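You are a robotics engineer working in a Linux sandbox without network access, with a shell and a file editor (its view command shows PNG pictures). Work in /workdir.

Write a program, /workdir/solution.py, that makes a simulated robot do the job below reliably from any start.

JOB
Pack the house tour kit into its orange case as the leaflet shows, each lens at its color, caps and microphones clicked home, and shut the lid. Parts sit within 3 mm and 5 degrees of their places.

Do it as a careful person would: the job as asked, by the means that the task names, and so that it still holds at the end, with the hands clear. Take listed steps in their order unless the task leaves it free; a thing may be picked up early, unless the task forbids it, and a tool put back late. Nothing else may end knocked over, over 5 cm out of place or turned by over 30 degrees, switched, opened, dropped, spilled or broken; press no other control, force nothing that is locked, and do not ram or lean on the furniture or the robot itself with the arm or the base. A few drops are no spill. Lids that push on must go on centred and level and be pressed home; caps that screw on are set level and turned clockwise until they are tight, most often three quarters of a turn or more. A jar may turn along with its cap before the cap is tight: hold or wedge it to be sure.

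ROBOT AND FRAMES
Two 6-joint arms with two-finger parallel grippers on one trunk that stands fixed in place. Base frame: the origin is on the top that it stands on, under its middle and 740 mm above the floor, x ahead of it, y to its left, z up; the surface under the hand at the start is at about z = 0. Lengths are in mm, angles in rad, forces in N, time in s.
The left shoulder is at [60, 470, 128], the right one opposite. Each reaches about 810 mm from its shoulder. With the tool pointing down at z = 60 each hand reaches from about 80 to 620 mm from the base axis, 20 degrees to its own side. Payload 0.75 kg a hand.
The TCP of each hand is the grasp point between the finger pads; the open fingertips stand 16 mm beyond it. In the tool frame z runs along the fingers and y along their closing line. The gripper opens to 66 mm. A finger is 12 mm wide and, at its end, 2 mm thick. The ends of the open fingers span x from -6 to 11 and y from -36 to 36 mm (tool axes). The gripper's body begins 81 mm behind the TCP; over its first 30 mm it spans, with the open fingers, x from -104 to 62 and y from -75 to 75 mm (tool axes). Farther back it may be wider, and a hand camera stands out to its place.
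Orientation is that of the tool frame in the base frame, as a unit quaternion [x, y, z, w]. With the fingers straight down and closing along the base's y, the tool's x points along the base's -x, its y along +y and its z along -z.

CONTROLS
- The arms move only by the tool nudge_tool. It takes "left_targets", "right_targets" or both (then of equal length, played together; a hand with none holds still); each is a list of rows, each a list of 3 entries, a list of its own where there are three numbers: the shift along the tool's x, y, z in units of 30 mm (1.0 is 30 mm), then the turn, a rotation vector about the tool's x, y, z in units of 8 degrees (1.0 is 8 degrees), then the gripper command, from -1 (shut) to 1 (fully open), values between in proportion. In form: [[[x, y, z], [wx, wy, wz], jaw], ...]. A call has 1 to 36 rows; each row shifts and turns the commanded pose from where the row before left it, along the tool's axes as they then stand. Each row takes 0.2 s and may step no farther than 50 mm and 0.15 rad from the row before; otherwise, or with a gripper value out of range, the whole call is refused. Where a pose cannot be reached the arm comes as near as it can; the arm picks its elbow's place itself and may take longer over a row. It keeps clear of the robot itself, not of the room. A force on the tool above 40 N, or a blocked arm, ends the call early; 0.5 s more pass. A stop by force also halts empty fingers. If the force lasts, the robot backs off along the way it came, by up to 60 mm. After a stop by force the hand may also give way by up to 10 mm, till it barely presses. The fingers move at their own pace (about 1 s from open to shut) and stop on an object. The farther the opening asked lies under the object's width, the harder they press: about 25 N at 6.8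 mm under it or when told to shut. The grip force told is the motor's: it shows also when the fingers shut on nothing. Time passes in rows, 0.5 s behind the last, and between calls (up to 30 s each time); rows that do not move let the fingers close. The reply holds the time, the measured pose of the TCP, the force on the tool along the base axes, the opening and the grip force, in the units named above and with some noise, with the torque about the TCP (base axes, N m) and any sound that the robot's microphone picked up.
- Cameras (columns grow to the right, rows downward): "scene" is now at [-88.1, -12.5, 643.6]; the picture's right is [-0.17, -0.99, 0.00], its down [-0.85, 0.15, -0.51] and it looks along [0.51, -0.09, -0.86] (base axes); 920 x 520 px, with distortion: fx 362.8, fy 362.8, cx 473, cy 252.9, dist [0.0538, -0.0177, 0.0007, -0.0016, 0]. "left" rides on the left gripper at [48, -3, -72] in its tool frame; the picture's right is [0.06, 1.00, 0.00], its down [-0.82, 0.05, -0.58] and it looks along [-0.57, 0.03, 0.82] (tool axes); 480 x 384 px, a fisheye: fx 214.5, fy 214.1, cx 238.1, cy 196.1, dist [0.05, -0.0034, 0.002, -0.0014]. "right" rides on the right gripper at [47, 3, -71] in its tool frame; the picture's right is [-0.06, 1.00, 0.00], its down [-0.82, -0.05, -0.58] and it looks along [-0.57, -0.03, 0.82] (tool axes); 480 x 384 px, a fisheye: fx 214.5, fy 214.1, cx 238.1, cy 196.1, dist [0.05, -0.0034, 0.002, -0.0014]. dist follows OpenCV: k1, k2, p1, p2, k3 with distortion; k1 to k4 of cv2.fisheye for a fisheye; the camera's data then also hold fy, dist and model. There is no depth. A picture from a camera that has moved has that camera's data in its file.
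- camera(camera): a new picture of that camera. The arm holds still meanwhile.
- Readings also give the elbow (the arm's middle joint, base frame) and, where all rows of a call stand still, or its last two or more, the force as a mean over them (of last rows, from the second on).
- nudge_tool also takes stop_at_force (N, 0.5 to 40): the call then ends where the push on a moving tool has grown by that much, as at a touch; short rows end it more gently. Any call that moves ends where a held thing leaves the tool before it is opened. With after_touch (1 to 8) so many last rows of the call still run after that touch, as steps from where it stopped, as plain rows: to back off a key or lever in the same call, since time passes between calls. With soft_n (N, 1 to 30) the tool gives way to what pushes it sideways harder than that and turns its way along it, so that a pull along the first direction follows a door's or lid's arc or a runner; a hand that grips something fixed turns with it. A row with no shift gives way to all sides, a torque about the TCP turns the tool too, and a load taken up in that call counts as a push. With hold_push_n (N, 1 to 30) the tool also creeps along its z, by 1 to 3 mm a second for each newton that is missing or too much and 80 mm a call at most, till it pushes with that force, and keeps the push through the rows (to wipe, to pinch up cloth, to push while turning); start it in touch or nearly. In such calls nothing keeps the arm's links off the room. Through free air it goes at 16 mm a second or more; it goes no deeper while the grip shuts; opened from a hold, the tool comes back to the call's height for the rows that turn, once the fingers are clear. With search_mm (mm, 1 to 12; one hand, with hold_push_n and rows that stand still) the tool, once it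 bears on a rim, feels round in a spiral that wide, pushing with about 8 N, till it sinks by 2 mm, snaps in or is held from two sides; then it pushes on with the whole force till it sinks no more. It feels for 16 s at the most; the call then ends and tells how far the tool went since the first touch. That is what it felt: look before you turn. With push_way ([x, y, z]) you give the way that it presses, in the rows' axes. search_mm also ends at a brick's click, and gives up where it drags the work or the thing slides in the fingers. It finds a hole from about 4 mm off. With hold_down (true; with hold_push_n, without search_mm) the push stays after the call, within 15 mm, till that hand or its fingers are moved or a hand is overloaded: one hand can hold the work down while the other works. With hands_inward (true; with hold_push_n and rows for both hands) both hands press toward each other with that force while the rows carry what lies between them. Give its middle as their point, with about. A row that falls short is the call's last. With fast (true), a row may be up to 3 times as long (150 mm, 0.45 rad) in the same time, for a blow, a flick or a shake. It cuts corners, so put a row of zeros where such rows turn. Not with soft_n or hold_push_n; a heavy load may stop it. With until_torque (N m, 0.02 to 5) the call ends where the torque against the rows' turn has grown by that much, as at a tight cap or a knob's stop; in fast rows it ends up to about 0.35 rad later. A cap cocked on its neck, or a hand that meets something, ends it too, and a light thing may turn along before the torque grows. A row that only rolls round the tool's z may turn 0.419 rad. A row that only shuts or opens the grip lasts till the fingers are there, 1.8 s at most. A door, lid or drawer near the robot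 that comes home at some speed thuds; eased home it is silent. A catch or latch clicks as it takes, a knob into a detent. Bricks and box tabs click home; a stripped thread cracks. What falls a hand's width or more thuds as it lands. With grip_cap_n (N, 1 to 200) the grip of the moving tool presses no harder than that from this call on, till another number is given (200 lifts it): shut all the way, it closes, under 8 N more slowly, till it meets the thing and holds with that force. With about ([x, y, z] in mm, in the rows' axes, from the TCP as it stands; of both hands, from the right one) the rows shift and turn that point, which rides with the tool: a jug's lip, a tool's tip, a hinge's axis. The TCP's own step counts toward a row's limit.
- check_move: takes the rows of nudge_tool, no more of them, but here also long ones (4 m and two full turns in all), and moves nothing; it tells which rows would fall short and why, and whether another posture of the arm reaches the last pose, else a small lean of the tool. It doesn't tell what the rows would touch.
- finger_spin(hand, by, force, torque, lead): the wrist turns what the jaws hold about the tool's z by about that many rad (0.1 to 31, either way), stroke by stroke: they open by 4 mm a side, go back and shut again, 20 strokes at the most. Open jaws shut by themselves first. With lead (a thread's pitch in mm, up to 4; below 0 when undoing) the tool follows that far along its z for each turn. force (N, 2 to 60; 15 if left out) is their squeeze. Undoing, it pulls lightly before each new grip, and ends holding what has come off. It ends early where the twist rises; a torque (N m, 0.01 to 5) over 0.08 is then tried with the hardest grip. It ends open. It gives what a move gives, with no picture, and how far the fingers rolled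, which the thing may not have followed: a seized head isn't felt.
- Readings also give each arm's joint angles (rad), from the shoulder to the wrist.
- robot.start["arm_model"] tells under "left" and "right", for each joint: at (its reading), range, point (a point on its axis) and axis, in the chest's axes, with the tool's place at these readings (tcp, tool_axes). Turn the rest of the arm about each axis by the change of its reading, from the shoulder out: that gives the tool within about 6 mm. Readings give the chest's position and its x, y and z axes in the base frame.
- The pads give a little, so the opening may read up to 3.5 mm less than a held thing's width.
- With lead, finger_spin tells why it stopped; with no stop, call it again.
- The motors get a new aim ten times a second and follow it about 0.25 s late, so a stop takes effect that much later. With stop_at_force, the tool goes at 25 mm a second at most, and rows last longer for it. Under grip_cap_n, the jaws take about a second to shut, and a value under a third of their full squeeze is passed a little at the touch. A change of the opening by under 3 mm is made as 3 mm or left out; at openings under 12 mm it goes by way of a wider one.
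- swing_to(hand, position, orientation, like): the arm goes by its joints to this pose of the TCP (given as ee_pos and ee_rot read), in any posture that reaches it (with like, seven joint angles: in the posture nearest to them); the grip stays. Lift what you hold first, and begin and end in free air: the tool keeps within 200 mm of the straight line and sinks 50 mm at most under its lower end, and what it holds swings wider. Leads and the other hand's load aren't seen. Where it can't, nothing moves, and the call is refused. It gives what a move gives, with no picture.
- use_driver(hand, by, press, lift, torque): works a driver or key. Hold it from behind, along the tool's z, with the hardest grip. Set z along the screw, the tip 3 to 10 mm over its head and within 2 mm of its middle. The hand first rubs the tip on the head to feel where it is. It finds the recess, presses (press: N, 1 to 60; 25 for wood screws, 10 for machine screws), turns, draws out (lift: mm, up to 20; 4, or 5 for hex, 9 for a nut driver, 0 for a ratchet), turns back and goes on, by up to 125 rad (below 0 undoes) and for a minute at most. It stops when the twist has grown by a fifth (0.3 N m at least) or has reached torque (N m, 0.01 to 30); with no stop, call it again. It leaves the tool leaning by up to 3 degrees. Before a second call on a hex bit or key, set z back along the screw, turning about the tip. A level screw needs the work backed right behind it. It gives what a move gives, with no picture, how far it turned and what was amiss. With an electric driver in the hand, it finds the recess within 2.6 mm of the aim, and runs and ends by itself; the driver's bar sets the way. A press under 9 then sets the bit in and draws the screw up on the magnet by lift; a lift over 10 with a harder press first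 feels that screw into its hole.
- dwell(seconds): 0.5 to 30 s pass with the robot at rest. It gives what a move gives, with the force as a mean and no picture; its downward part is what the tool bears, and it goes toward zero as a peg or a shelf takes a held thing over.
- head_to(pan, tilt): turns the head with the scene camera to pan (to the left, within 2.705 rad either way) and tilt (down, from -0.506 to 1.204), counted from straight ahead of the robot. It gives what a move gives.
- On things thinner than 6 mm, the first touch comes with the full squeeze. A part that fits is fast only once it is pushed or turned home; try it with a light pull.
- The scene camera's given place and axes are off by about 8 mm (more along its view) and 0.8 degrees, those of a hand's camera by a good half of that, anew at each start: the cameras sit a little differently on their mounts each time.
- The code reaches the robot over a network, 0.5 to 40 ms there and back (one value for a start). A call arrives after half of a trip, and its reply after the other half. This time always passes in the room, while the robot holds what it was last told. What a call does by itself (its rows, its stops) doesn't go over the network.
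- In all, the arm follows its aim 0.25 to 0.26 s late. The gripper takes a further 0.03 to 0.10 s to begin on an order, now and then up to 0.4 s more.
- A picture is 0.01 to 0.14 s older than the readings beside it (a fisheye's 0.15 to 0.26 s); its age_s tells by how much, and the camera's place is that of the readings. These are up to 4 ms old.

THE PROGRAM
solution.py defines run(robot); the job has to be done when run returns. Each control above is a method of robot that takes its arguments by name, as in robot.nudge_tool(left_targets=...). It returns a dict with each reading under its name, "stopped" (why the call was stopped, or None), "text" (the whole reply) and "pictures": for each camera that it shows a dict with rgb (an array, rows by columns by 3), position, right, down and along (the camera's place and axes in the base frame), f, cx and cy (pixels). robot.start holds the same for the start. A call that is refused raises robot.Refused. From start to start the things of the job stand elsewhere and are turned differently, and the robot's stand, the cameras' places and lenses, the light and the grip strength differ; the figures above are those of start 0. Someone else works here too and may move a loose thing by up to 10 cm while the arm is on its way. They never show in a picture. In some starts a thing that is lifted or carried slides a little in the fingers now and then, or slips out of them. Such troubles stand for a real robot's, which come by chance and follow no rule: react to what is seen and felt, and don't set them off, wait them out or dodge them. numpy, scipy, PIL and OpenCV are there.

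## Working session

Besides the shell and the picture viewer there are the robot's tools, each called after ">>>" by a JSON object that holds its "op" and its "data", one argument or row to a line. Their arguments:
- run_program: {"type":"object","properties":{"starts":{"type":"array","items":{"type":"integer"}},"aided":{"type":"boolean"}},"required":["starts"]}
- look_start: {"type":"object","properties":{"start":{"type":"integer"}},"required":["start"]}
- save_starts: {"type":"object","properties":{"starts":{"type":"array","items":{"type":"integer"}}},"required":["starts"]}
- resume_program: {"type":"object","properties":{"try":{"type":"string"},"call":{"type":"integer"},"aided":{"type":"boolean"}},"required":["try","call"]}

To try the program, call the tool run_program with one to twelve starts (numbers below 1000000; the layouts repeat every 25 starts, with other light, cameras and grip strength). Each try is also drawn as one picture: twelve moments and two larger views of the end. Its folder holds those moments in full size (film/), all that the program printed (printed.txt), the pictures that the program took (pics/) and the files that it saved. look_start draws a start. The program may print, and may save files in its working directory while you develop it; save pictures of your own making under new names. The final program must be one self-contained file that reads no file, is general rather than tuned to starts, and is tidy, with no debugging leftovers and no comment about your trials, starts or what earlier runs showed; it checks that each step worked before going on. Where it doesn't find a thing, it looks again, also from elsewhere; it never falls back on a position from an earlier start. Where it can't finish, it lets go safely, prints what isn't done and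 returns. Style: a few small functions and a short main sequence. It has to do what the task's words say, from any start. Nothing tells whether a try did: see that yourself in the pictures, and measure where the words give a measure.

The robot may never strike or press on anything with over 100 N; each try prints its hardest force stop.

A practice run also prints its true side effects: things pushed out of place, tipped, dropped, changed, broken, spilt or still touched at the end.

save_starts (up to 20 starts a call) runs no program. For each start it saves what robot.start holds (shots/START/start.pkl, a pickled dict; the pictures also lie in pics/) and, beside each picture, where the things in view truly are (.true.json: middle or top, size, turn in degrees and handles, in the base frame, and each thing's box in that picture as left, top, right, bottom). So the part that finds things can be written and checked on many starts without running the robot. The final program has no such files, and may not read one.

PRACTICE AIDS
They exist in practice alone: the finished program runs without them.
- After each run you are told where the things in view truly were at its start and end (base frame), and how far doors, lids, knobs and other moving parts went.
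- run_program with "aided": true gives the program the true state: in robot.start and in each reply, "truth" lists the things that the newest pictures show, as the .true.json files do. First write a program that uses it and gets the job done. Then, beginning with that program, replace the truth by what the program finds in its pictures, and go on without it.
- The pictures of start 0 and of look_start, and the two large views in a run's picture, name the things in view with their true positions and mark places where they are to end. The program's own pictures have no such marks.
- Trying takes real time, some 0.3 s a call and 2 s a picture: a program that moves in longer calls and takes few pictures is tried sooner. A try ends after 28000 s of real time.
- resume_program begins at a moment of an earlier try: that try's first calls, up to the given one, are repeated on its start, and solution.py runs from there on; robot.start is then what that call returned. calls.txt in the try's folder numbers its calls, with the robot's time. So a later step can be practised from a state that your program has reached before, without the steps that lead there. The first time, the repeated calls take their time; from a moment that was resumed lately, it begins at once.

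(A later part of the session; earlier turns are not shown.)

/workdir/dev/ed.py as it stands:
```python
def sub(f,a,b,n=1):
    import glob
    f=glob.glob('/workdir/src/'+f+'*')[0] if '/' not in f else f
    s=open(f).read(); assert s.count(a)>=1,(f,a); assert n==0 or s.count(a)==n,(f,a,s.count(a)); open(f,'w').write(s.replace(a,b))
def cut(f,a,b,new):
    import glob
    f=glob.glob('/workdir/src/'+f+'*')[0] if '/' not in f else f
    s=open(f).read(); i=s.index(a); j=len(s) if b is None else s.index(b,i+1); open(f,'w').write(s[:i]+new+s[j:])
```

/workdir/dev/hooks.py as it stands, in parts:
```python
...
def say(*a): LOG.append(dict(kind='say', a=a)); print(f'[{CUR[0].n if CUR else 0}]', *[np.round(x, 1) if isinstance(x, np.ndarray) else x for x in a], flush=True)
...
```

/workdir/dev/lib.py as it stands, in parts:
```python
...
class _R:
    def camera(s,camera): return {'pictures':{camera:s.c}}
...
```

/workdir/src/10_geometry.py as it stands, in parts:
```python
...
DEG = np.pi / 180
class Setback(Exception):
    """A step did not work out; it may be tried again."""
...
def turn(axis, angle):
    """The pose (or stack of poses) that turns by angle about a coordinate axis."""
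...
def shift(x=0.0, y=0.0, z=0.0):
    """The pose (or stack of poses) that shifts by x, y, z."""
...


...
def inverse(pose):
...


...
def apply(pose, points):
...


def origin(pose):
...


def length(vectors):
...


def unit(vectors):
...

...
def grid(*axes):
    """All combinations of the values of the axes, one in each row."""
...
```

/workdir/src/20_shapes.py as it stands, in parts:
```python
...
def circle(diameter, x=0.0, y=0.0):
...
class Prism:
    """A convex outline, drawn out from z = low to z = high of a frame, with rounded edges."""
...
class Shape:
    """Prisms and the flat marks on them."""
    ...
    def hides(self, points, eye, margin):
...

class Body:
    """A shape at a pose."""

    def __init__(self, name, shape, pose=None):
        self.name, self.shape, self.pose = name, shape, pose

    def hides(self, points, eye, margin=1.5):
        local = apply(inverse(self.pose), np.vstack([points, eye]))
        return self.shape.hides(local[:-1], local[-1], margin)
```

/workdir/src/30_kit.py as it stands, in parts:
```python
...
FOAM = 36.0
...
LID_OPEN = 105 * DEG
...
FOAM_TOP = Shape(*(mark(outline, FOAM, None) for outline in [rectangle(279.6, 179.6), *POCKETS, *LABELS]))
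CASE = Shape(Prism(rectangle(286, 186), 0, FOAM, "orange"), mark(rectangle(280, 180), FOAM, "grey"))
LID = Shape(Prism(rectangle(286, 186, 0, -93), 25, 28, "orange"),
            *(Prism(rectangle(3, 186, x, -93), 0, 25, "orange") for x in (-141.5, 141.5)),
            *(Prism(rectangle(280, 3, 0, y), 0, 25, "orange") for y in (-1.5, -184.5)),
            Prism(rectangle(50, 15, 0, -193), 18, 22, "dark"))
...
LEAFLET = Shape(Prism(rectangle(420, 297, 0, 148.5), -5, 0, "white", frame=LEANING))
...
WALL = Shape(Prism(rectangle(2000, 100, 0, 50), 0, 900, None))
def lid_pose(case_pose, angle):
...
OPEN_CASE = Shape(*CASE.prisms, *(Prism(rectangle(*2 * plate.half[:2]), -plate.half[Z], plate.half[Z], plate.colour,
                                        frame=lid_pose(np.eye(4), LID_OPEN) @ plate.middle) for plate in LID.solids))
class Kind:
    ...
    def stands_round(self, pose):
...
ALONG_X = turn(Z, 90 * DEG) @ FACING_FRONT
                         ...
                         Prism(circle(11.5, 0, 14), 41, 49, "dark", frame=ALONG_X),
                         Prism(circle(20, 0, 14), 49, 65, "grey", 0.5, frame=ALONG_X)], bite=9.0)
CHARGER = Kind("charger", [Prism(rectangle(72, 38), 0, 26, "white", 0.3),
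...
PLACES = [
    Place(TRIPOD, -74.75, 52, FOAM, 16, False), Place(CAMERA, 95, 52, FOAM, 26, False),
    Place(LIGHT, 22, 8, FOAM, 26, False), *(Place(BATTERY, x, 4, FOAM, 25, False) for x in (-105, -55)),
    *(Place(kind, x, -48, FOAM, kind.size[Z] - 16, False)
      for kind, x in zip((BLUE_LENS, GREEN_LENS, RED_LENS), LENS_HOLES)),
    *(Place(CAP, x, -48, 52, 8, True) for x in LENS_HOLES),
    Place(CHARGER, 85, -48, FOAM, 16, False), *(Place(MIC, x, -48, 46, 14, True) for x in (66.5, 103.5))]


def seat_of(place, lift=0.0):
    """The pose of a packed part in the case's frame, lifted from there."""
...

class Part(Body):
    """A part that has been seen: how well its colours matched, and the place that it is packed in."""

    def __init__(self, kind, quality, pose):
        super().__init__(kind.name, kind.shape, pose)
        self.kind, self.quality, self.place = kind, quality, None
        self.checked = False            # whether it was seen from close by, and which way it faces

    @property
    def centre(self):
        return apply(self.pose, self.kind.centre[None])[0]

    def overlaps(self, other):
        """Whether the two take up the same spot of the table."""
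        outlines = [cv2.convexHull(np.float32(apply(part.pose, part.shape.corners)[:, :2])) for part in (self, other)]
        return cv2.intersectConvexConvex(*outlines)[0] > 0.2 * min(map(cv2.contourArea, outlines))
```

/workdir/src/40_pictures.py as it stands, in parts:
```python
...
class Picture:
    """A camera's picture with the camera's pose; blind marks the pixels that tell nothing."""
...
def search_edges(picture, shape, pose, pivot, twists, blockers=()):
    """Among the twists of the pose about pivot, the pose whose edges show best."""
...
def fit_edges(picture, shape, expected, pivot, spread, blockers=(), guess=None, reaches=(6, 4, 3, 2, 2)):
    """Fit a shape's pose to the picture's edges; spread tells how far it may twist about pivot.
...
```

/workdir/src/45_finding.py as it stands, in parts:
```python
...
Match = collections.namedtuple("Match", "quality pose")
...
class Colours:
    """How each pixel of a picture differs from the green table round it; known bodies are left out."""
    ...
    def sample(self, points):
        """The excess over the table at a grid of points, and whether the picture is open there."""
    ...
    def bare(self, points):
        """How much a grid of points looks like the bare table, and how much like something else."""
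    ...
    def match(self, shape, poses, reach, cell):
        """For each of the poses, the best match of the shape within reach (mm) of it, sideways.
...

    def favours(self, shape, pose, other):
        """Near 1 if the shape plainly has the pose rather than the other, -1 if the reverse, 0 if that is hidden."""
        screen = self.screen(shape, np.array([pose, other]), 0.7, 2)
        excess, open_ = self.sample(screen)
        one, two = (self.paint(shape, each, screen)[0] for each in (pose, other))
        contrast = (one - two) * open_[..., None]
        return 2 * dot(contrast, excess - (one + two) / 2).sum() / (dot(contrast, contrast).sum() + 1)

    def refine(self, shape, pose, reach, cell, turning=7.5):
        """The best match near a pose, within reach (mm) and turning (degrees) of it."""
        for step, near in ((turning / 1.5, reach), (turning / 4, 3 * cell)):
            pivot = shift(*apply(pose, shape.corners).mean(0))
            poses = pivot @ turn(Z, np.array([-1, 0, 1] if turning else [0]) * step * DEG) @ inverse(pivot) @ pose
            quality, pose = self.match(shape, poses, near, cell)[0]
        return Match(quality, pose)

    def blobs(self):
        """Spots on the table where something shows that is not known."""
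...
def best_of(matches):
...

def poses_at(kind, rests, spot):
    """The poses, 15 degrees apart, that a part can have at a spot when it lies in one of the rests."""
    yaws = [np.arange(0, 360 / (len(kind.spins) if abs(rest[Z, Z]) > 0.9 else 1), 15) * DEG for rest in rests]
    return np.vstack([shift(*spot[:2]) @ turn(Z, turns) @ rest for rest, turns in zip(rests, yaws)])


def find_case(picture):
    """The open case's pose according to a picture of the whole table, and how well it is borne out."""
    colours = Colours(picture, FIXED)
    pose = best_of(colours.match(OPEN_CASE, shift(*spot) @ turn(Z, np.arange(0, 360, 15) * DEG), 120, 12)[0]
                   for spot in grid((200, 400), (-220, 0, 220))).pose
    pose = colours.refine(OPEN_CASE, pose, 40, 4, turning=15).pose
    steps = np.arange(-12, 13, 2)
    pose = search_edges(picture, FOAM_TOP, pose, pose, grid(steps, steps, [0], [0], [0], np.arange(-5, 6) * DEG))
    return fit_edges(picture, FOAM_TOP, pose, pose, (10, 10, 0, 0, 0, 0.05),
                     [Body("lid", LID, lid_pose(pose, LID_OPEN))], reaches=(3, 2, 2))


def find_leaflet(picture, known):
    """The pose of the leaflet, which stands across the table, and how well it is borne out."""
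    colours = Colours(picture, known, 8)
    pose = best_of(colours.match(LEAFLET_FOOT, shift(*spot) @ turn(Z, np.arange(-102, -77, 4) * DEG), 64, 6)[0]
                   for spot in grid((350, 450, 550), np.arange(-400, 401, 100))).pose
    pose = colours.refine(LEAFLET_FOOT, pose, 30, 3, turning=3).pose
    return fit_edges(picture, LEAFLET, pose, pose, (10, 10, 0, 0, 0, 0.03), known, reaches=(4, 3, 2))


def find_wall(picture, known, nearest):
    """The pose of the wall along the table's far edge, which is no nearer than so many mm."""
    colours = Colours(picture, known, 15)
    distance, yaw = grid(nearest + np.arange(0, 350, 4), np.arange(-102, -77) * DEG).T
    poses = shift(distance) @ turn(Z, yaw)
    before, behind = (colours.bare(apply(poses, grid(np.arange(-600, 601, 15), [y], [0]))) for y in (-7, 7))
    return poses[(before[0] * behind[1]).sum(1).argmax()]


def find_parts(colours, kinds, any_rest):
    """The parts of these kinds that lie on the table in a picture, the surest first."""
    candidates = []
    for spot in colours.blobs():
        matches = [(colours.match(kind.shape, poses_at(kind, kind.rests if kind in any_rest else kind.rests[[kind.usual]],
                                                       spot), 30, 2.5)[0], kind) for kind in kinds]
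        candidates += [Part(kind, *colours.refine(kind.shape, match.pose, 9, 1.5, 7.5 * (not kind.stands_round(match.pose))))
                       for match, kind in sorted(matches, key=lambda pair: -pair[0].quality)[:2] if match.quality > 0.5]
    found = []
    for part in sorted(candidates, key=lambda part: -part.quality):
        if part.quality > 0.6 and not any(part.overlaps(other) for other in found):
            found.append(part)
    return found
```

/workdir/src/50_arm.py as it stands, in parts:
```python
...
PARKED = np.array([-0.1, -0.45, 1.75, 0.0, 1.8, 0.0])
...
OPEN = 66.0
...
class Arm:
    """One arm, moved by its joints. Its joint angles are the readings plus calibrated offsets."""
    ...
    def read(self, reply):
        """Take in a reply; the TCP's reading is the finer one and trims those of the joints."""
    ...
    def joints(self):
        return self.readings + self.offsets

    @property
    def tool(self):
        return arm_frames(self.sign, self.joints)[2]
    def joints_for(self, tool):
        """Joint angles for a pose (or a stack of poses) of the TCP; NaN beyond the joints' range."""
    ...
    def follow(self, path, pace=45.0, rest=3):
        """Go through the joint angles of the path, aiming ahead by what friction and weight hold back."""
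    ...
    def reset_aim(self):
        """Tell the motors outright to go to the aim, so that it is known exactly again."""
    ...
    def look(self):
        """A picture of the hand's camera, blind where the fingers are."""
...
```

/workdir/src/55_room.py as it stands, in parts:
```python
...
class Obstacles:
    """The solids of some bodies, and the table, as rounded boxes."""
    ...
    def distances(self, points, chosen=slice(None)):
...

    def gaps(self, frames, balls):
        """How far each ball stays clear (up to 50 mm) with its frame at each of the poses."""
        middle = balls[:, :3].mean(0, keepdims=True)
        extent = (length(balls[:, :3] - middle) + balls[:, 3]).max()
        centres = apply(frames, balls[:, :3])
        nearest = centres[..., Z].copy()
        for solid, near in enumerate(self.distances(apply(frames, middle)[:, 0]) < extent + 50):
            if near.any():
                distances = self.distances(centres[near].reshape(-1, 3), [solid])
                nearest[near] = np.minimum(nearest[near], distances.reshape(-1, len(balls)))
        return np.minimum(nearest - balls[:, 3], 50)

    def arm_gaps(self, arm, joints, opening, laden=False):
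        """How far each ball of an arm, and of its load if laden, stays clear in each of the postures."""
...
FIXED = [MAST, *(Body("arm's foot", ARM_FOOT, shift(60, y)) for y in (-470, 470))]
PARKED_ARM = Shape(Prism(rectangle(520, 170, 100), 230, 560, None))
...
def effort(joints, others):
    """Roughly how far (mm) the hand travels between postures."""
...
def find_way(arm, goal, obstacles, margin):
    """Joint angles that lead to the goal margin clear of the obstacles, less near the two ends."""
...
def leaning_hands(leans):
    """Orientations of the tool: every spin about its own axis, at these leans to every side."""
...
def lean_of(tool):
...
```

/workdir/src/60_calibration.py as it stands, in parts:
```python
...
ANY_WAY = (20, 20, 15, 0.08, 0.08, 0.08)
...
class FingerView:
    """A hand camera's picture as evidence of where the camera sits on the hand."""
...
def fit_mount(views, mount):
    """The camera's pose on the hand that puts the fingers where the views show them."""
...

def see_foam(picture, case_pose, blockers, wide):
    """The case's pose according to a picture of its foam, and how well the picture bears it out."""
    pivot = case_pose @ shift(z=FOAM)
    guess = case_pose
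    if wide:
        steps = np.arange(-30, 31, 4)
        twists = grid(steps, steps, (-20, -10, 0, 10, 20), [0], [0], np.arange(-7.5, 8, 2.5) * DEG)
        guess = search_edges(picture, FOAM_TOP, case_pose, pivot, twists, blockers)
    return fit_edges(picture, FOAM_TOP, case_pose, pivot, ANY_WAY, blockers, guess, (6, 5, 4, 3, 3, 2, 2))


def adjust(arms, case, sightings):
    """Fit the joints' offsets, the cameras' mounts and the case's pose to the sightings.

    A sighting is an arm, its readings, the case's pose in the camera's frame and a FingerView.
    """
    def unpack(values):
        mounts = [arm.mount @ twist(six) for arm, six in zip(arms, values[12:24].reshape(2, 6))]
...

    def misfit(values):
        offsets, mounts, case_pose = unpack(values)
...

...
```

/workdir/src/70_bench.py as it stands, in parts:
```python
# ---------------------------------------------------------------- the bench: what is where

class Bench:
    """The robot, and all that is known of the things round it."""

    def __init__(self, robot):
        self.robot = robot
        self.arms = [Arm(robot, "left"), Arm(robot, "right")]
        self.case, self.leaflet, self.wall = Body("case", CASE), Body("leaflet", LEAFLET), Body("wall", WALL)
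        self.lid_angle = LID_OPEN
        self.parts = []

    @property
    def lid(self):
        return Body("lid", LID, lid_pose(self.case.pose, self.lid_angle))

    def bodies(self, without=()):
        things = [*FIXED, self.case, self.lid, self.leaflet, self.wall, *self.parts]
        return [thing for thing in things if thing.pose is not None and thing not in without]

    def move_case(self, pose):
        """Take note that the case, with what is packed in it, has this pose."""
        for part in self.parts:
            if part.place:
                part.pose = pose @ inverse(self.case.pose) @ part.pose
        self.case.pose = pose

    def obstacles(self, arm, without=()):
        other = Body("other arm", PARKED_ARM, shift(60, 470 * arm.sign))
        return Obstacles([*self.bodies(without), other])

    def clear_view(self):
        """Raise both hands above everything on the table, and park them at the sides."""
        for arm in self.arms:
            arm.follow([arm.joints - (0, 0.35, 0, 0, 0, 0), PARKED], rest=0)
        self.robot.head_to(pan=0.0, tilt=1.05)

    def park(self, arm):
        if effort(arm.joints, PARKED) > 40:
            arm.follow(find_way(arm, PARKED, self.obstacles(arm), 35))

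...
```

View /workdir/v/a.png

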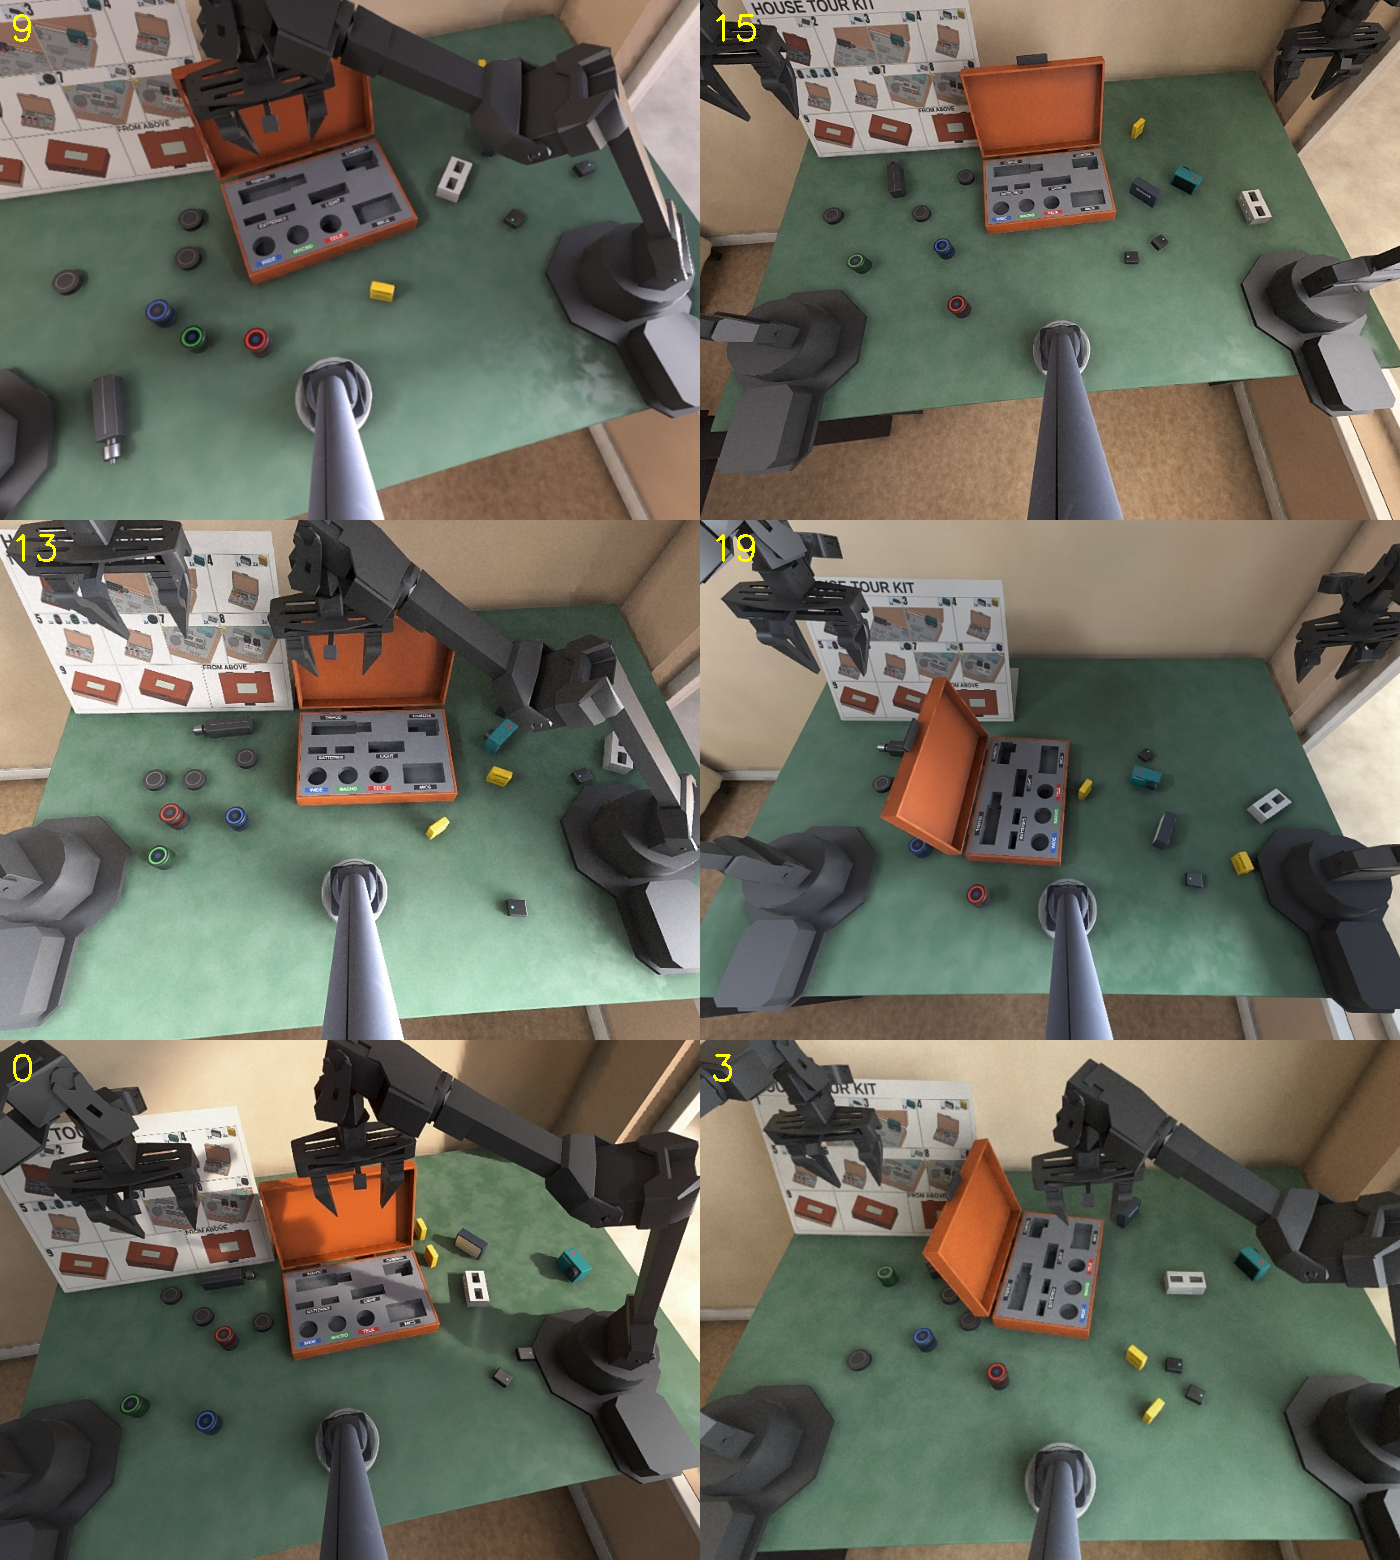

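```bash
cd /workdir; grep -E "^(left|right) " runs/016*/printed.txt | head -12; grep -E "^(left|right) " runs/013_start3/printed.txt | head -12 | cut -c1-30
cat > /tmp/e.py <<'E'
exec(open('/workdir/dev/ed.py').read())
cut('30','class Part(Body)','    @property','''class Part(Body):
    """A loose part that has been seen, and how well its colours matched."""

    def __init__(self, kind, quality, pose):
        super().__init__(kind.name, kind.shape, pose)
        self.kind, self.quality = kind, quality
        self.checked = False            # whether it was seen from close by, and which way it faces

''')
sub('30','frame=ALONG_X)], bite=9.0)','frame=ALONG_X)], bite=9.0)')
sub('30','''(66.5, 103.5))]
''','''(66.5, 103.5))]
KINDS = list(dict.fromkeys(place.kind for place in PLACES))
''')
cut('45','    def favours','    def refine','')
cut('45','def find_wall','def find_parts','')
cut('45','def find_parts',None,'''def find_parts(colours, sought):
    """The parts that lie on the table in a picture; those of the sought kind may lie on any side."""
    candidates = []
    for spot in colours.blobs():
        matches = []
        for kind in KINDS:
            for i in range(len(kind.rests)) if kind is sought else [kind.usual]:
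                quality, pose = colours.match(kind.shape, poses_at(kind, kind.rests[i], spot), 30, 2.5)[0]
                matches.append((quality, pose, kind, 1.0 if i == kind.usual else 0.94))
        for quality, pose, kind, trust in sorted(matches, key=lambda match: -match[0] * match[3])[:3]:
            if quality > 0.5:
                quality, pose = colours.refine(kind.shape, pose, 9, 1.5, 7.5 * (not kind.stands_round(pose)))
                candidates.append(Part(kind, quality * trust, pose))
    found = []
    for part in sorted(candidates, key=lambda part: -part.quality):
        if part.quality > 0.6 and not any(part.overlaps(other) for other in found):
            found.append(part)
    return found


def find_facing(colours, part):
    """The best match among a part's pose and that turned by one, two or three right angles."""
    middle = shift(*apply(part.pose, part.kind.middle[None])[0])
    poses = middle @ turn(Z, np.arange(4) * 90 * DEG) @ inverse(middle) @ part.pose
    if part.kind.stands_round(part.pose):
        return colours.refine(part.shape, part.pose, 8, 0.8, 0)
    return best_of(colours.refine(part.shape, pose, 20, 0.8) for pose in poses)
''')
cut('45','def poses_at','def find_case','''def poses_at(kind, rest, spot):
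    """The poses, 15 degrees apart, that a part can have at a spot when it lies in this rest."""
    spins = len(kind.spins) if abs(rest[Z, Z]) > 0.9 else 1
    return shift(*spot[:2]) @ turn(Z, np.arange(0, 360 / spins, 15) * DEG) @ rest


''')
cut('45','def find_case','def find_leaflet','''def find_case(picture):
    """The open case's pose according to a picture of the whole table, and how well it is borne out."""
    colours = Colours(picture, FIXED)
    pose = best_of(colours.match(OPEN_CASE, shift(*spot) @ turn(Z, np.arange(0, 360, 15) * DEG), 120, 12)[0]
                   for spot in grid((200, 400), (-220, 0, 220))).pose
    quality, pose = colours.refine(OPEN_CASE, pose, 40, 4, turning=15)
    steps = np.arange(-12, 13, 2)
    pose = search_edges(picture, FOAM_TOP, pose, pose, grid(steps, steps, [0], [0], [0], np.arange(-5, 6) * DEG))
    lid = Body("lid", LID, lid_pose(pose, LID_OPEN))
    return Match(quality, fit_edges(picture, FOAM_TOP, pose, pose, (10, 10, 0, 0, 0, 0.05), [lid], None, (3, 2, 2))[0])


''')
open('/workdir/src/70_bench.py','w').write('''# ---------------------------------------------------------------- the bench: what is where

TABLE = grid(np.arange(-60, 601, 30), np.arange(-540, 541, 30), [12])
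WALL_BEHIND_LEAFLET = 200.0


class Bench:
    """The robot, and all that is known of the things round it."""

    def __init__(self, robot):
        self.robot = robot
        self.arms = [Arm(robot, "left"), Arm(robot, "right")]
        self.case, self.leaflet, self.wall = Body("case", CASE), Body("leaflet", LEAFLET), Body("wall", WALL)
        self.lid_angle = LID_OPEN
        self.loose, self.filled = [], []        # the parts on the table, and the places that hold theirs
        self.scene_camera = None                # its pose, once that is corrected
        self.doubt = np.ones(len(TABLE))        # how likely a part was overlooked at each spot

    @property
    def lid(self):
        return Body("lid", LID, lid_pose(self.case.pose, self.lid_angle))

    @property
    def packed(self):
        return [Body(place.kind.name, place.kind.shape, self.case.pose @ seat_of(place)) for place in self.filled]

    def bodies(self, without=()):
        things = [*FIXED, self.case, self.lid, self.leaflet, self.wall, *self.packed, *self.loose]
        return [thing for thing in things if thing not in without]

    def obstacles(self, arm, without=()):
        other = Body("other arm", PARKED_ARM, shift(60, 470 * arm.sign))
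        return Obstacles([*self.bodies(without), other])

    def park(self, arm):
        if effort(arm.joints, PARKED) > 90:
            arm.follow(find_way(arm, PARKED, self.obstacles(arm), 35))

    def travel(self, arm, goal, margin=25):
        """Take a hand to a posture, with the other arm out of the way."""
        if np.isnan(goal).any():
            raise Setback(f"the {arm.side} arm cannot reach")
        self.park(self.arms[arm is self.arms[0]])
        arm.follow(find_way(arm, goal, self.obstacles(arm), margin))

    def overview(self):
        """A picture of the whole table, with both arms out of the way."""
        for arm in self.arms:
            self.park(arm)
        return Picture(self.robot.camera(camera="scene")["pictures"]["scene"], self.scene_camera)

    def viewpoints(self, arm, point, distances, leans, margin, cost):
        """Costs and postures, cheapest first, in which the hand's camera has a free view of a point."""
        tools = shift(*point) @ leaning_hands(leans)[:, None] @ shift(-25, 0, -np.array(distances, float))
        tools = tools.reshape(-1, 4, 4)
        joints = arm.joints_for(tools)
        costs = cost(tools, joints)
        obstacles = self.obstacles(arm)
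        screens = [*FIXED, self.lid, self.leaflet] + [self.case] * int(point[Z] < FOAM)
        for i in np.argsort(costs)[:np.isfinite(costs).sum()]:
            eye = origin(tools[i] @ arm.mount)
            if (obstacles.arm_gaps(arm, joints[[i]], OPEN).min() >= margin
                    and not any(body.hides(np.array([point]), eye, 12)[0] for body in screens
                                if not body.hides(np.array([point]), np.add(point, 0.01), 12)[0])):
                yield costs[i], joints[i]

    def take_stock(self, picture, sought=None):
        """Bring the loose parts up to date with a picture; gives which spots of the table it shows."""
        colours = Colours(picture, self.bodies(self.loose))
        around = grid((-3, 0, 3), (-3, 0, 3), [0])[None]
        self.loose = [part for part in self.loose if colours.bare(part.centre + around)[0].mean() < 0.7]
        found = find_parts(Colours(picture, self.bodies(), 5), sought)
        self.loose += [part for part in found if not any(part.overlaps(other) for other in self.loose)]
        return colours.sample(TABLE[None])[1][0] > 0.5


# ---------------------------------------------------------------- getting to know the bench

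def see_fixtures(bench):
    """Park the arms, and find the case, the leaflet and the wall; gives the picture that shows them."""
    for arm in bench.arms:
        arm.follow([arm.joints - (0, 0.35, 0, 0, 0, 0), PARKED], rest=0)
        arm.reset_aim()
    for pan, tilt in ((0.0, 1.05), (0.15, 0.95), (-0.15, 0.95)):
        bench.robot.head_to(pan=pan, tilt=tilt)
        picture = bench.overview()
        quality, bench.case.pose = find_case(picture)
        bench.leaflet.pose, share = find_leaflet(picture, [*FIXED, bench.case, bench.lid])
        bench.wall.pose = shift(bench.leaflet.pose[X, 3] + WALL_BEHIND_LEAFLET) @ turn(Z, -90 * DEG)
        say('fixtures', round(quality, 2), origin(bench.case.pose), round(share, 2), origin(bench.leaflet.pose))  #DBG
        if quality > 0.5:
            return picture
    raise Setback("the open case is nowhere to be seen")


def foam_view(bench, arm, visited, sure):
    """A posture with a view of the foam, unlike those visited; a cautious one unless the arm is sure."""
    def cost(tools, joints):
        if not visited:
            return lean_of(tools) * 300 + effort(arm.joints, joints) / 5
        novelty = np.min([length((joints - old) * (6, 4, 4, 2, 2, 1)) for old in visited], 0)
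        return effort(arm.joints, joints) / 400 - novelty

    for x in np.roll((0, -50, 50), -len(visited)):
        spot = origin(bench.case.pose @ shift(x, -10, FOAM))
        for _, joints in bench.viewpoints(arm, spot, (90, 140, 190) if sure else (170, 210), (0, 15, 30, 45),
                                          30 if sure else 45, cost):
            return joints
    raise Setback(f"the {arm.side} hand has no view of the case")


def calibrate(bench):
    """Look at the foam from several sides with each hand, and calibrate the arms by it."""
    sightings = []
    for arm in bench.arms:
        visited, good = [], 0
        while good < 6 and len(visited) < 10:
            visited.append(foam_view(bench, arm, visited, good > 1))
            bench.travel(arm, visited[-1], 30 if good > 1 else 45)
            picture = arm.look()
            if not good:
                arm.mount = fit_mount([FingerView(picture, arm.opening)], arm.mount)
                picture = arm.look()
            pose, share = see_foam(picture, bench.case.pose, [bench.lid])
            if share > 0.7:
                good += 1
                sightings.append((arm, arm.readings, inverse(picture.pose) @ pose,
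                                  FingerView(picture, arm.opening).match(arm.mount, 3)))
                worst = adjust(bench.arms, bench.case, sightings)
                say(arm.side, round(share, 2), round(worst, 1), np.round(arm.offsets / DEG, 2))  #DBG
                if worst > 15:
                    raise Setback("the views of the case disagree")
        if good < 4:
            raise Setback(f"the {arm.side} hand's camera does not show the case")


def get_ready(bench):
    """Find everything on the table, and calibrate the arms and the scene camera."""
    picture = see_fixtures(bench)
    seen = bench.case.pose
    calibrate(bench)
    seen, _ = fit_edges(picture, FOAM_TOP, bench.case.pose, picture.pose, (8, 8, 10, 0.014, 0.014, 0.014),
                        [bench.lid], seen, (3, 2, 2))
    bench.scene_camera = picture.pose = bench.case.pose @ inverse(seen) @ picture.pose
    bench.doubt = 1 - 0.9 * bench.take_stock(picture)


def survey(bench, sought):
    """Look over the whole table again, for things that have moved."""
    picture = bench.overview()
    quality, pose = find_case(picture)
    if quality > 0.5 and corner_shift(CASE, pose, bench.case.pose) > 12:
        bench.case.pose = pose
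    bench.doubt = np.maximum(bench.doubt, 0.3 - 0.2 * bench.take_stock(picture, sought))


def inspect(bench, spot, sought, faces=None):
    """Look at a spot of the table from close by, if possible onto faces with this normal."""
    bench.loose = [part for part in bench.loose if part.checked or length((part.centre - spot)[:2]) > 20]
    standing = Body("whatever is there", Shape(Prism(circle(110), 0, 45, None)), shift(*spot[:2]))
    choices = []
    for arm in bench.arms:
        def cost(tools, joints):
            aslant = 0.5 if faces is None else abs(unit(origin(tools @ arm.mount) - spot) @ faces)
            return (effort(arm.joints, joints) / 4 + 150 * lean_of(tools) + 2 * length(origin(tools) - spot)
                    + 1500 * np.maximum(0.45 - aslant, 0))

        choices += [(*view, arm) for view in itertools.islice(
            bench.viewpoints(arm, spot, (85, 125, 180, 250), (0, 20, 40, 60), 22, cost), 1)]
    bench.doubt[length(TABLE - spot) < 35] = 0
    if not choices:
        return
    _, joints, arm = min(choices, key=lambda choice: choice[0])
    bench.travel(arm, joints)
    picture = arm.look()
    bench.doubt[bench.take_stock(picture, sought) & (length(TABLE - spot) < 150)] = 0
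    for part in bench.loose:
        if length((part.centre - spot)[:2]) < 25:
            part.quality, part.pose = find_facing(Colours(picture, bench.bodies([part])), part)
            part.checked = True
            say('inspected', part.name, round(part.quality, 2), true_err(part))  #DBG


def find(bench, kind):
    """A loose part of a kind, seen from close by; looks again, and from elsewhere, until one is found."""
    surveyed = False
    for _ in range(30):
        sightings = sorted(bench.loose, key=lambda part: (part.kind is not kind, part.checked != (part.kind is kind),
                                                          -part.quality if part.kind is kind else part.quality))
        first = sightings[0] if sightings else None
        if first and first.kind is kind:
            if first.checked:
                return first
            inspect(bench, first.centre, kind, None if kind.round else first.pose[:3, Y])
        elif not surveyed:
            survey(bench, kind)
            surveyed = True
        else:
            doubt = bench.doubt * (Obstacles(bench.bodies()).distances(TABLE).min(0) > 10)
            if not doubt.any():
                break
            inspect(bench, TABLE[((length(TABLE[:, None] - TABLE) < 70) @ doubt * (doubt > 0)).argmax()], kind)
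    raise Setback(f"no {kind.name} is to be found")
''')
sub('60','''reach)

    def gaps''','''reach)
        return self

    def gaps''')
cut('60','def see_foam','def adjust','''def see_foam(picture, case_pose, blockers):
    """The case's pose according to a picture of its foam, and how well the picture bears it out."""
    pivot, steps = case_pose @ shift(z=FOAM), np.arange(-30, 31, 4)
    twists = grid(steps, steps, (-20, -10, 0, 10, 20), [0], [0], np.arange(-7.5, 8, 2.5) * DEG)
    guess = search_edges(picture, FOAM_TOP, case_pose, pivot, twists, blockers)
    return fit_edges(picture, FOAM_TOP, case_pose, pivot, ANY_WAY, blockers, guess, (6, 5, 4, 3, 3, 2, 2))


''')
sub('20','''class Body:''','''def corner_shift(shape, pose, other):
    """How far a shape's corners lie apart, at the most, between two poses."""
    return length(apply(pose, shape.corners) - apply(other, shape.corners)).max()


class Body:''')
E
python3 /tmp/e.py
```

```text
left 0.9 2.0 [ 0.07  0.53  0.28 -6.62  0.12  3.  ]
left 0.89 2.3 [ 0.23  0.76 -0.13 -6.15  1.13  6.84]
left 0.9 2.3 [ 0.07  1.03 -0.47 -6.    1.23  7.28]
left 0.85 4.8 [-0.07  0.86 -0.27 -5.67  1.31  6.54]
left 0.9 6.2 [-0.06  0.82 -0.23 -5.48  1.31  6.14]
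left 0.92 5.6 [ 0.    0.85 -0.28 -5.53  1.31  6.26]
right 0.88 5.2 [ 2.12  0.58 -0.7  -4.23 -0.15  2.37]
right 0.89 4.5 [ 1.98  0.55 -0.64 -3.83  0.15  2.3 ]
right 0.79 4.6 [ 1.83  0.57 -0.53 -3.79 -0.12  1.72]
right 0.89 5.0 [ 1.68  0.66 -0.76 -3.64 -0.06  1.39]
right 0.89 5.6 [ 1.62  0.6  -0.71 -3.59 -0.1   1.21]
right 0.9 6.4 [ 1.67  0.57 -0.66 -3.65 -0.06  1.06]
left 0.89 1.4 [-0.02 -0.13 -0.
left 0.91 2.1 [-0.06 -0.49  0.
left 0.9 2.1 [-0.03 -0.43  0.3
left 0.9 2.2 [-0.   -0.84  0.8
left 0.93 2.3 [-0.   -0.84  0.
left 0.91 3.1 [ 0.02 -0.83  0.
right 0.93 3.2 [ 1.98  0.35  0
right 0.9 3.3 [ 2.34  0.32  0.
right 0.92 3.3 [ 2.3   0.47 -0
right 0.93 3.8 [ 2.1   0.53 -0
right 0.91 5.2 [ 2.05  0.77 -0
right 0.91 5.6 [ 2.07  0.78 -0
```

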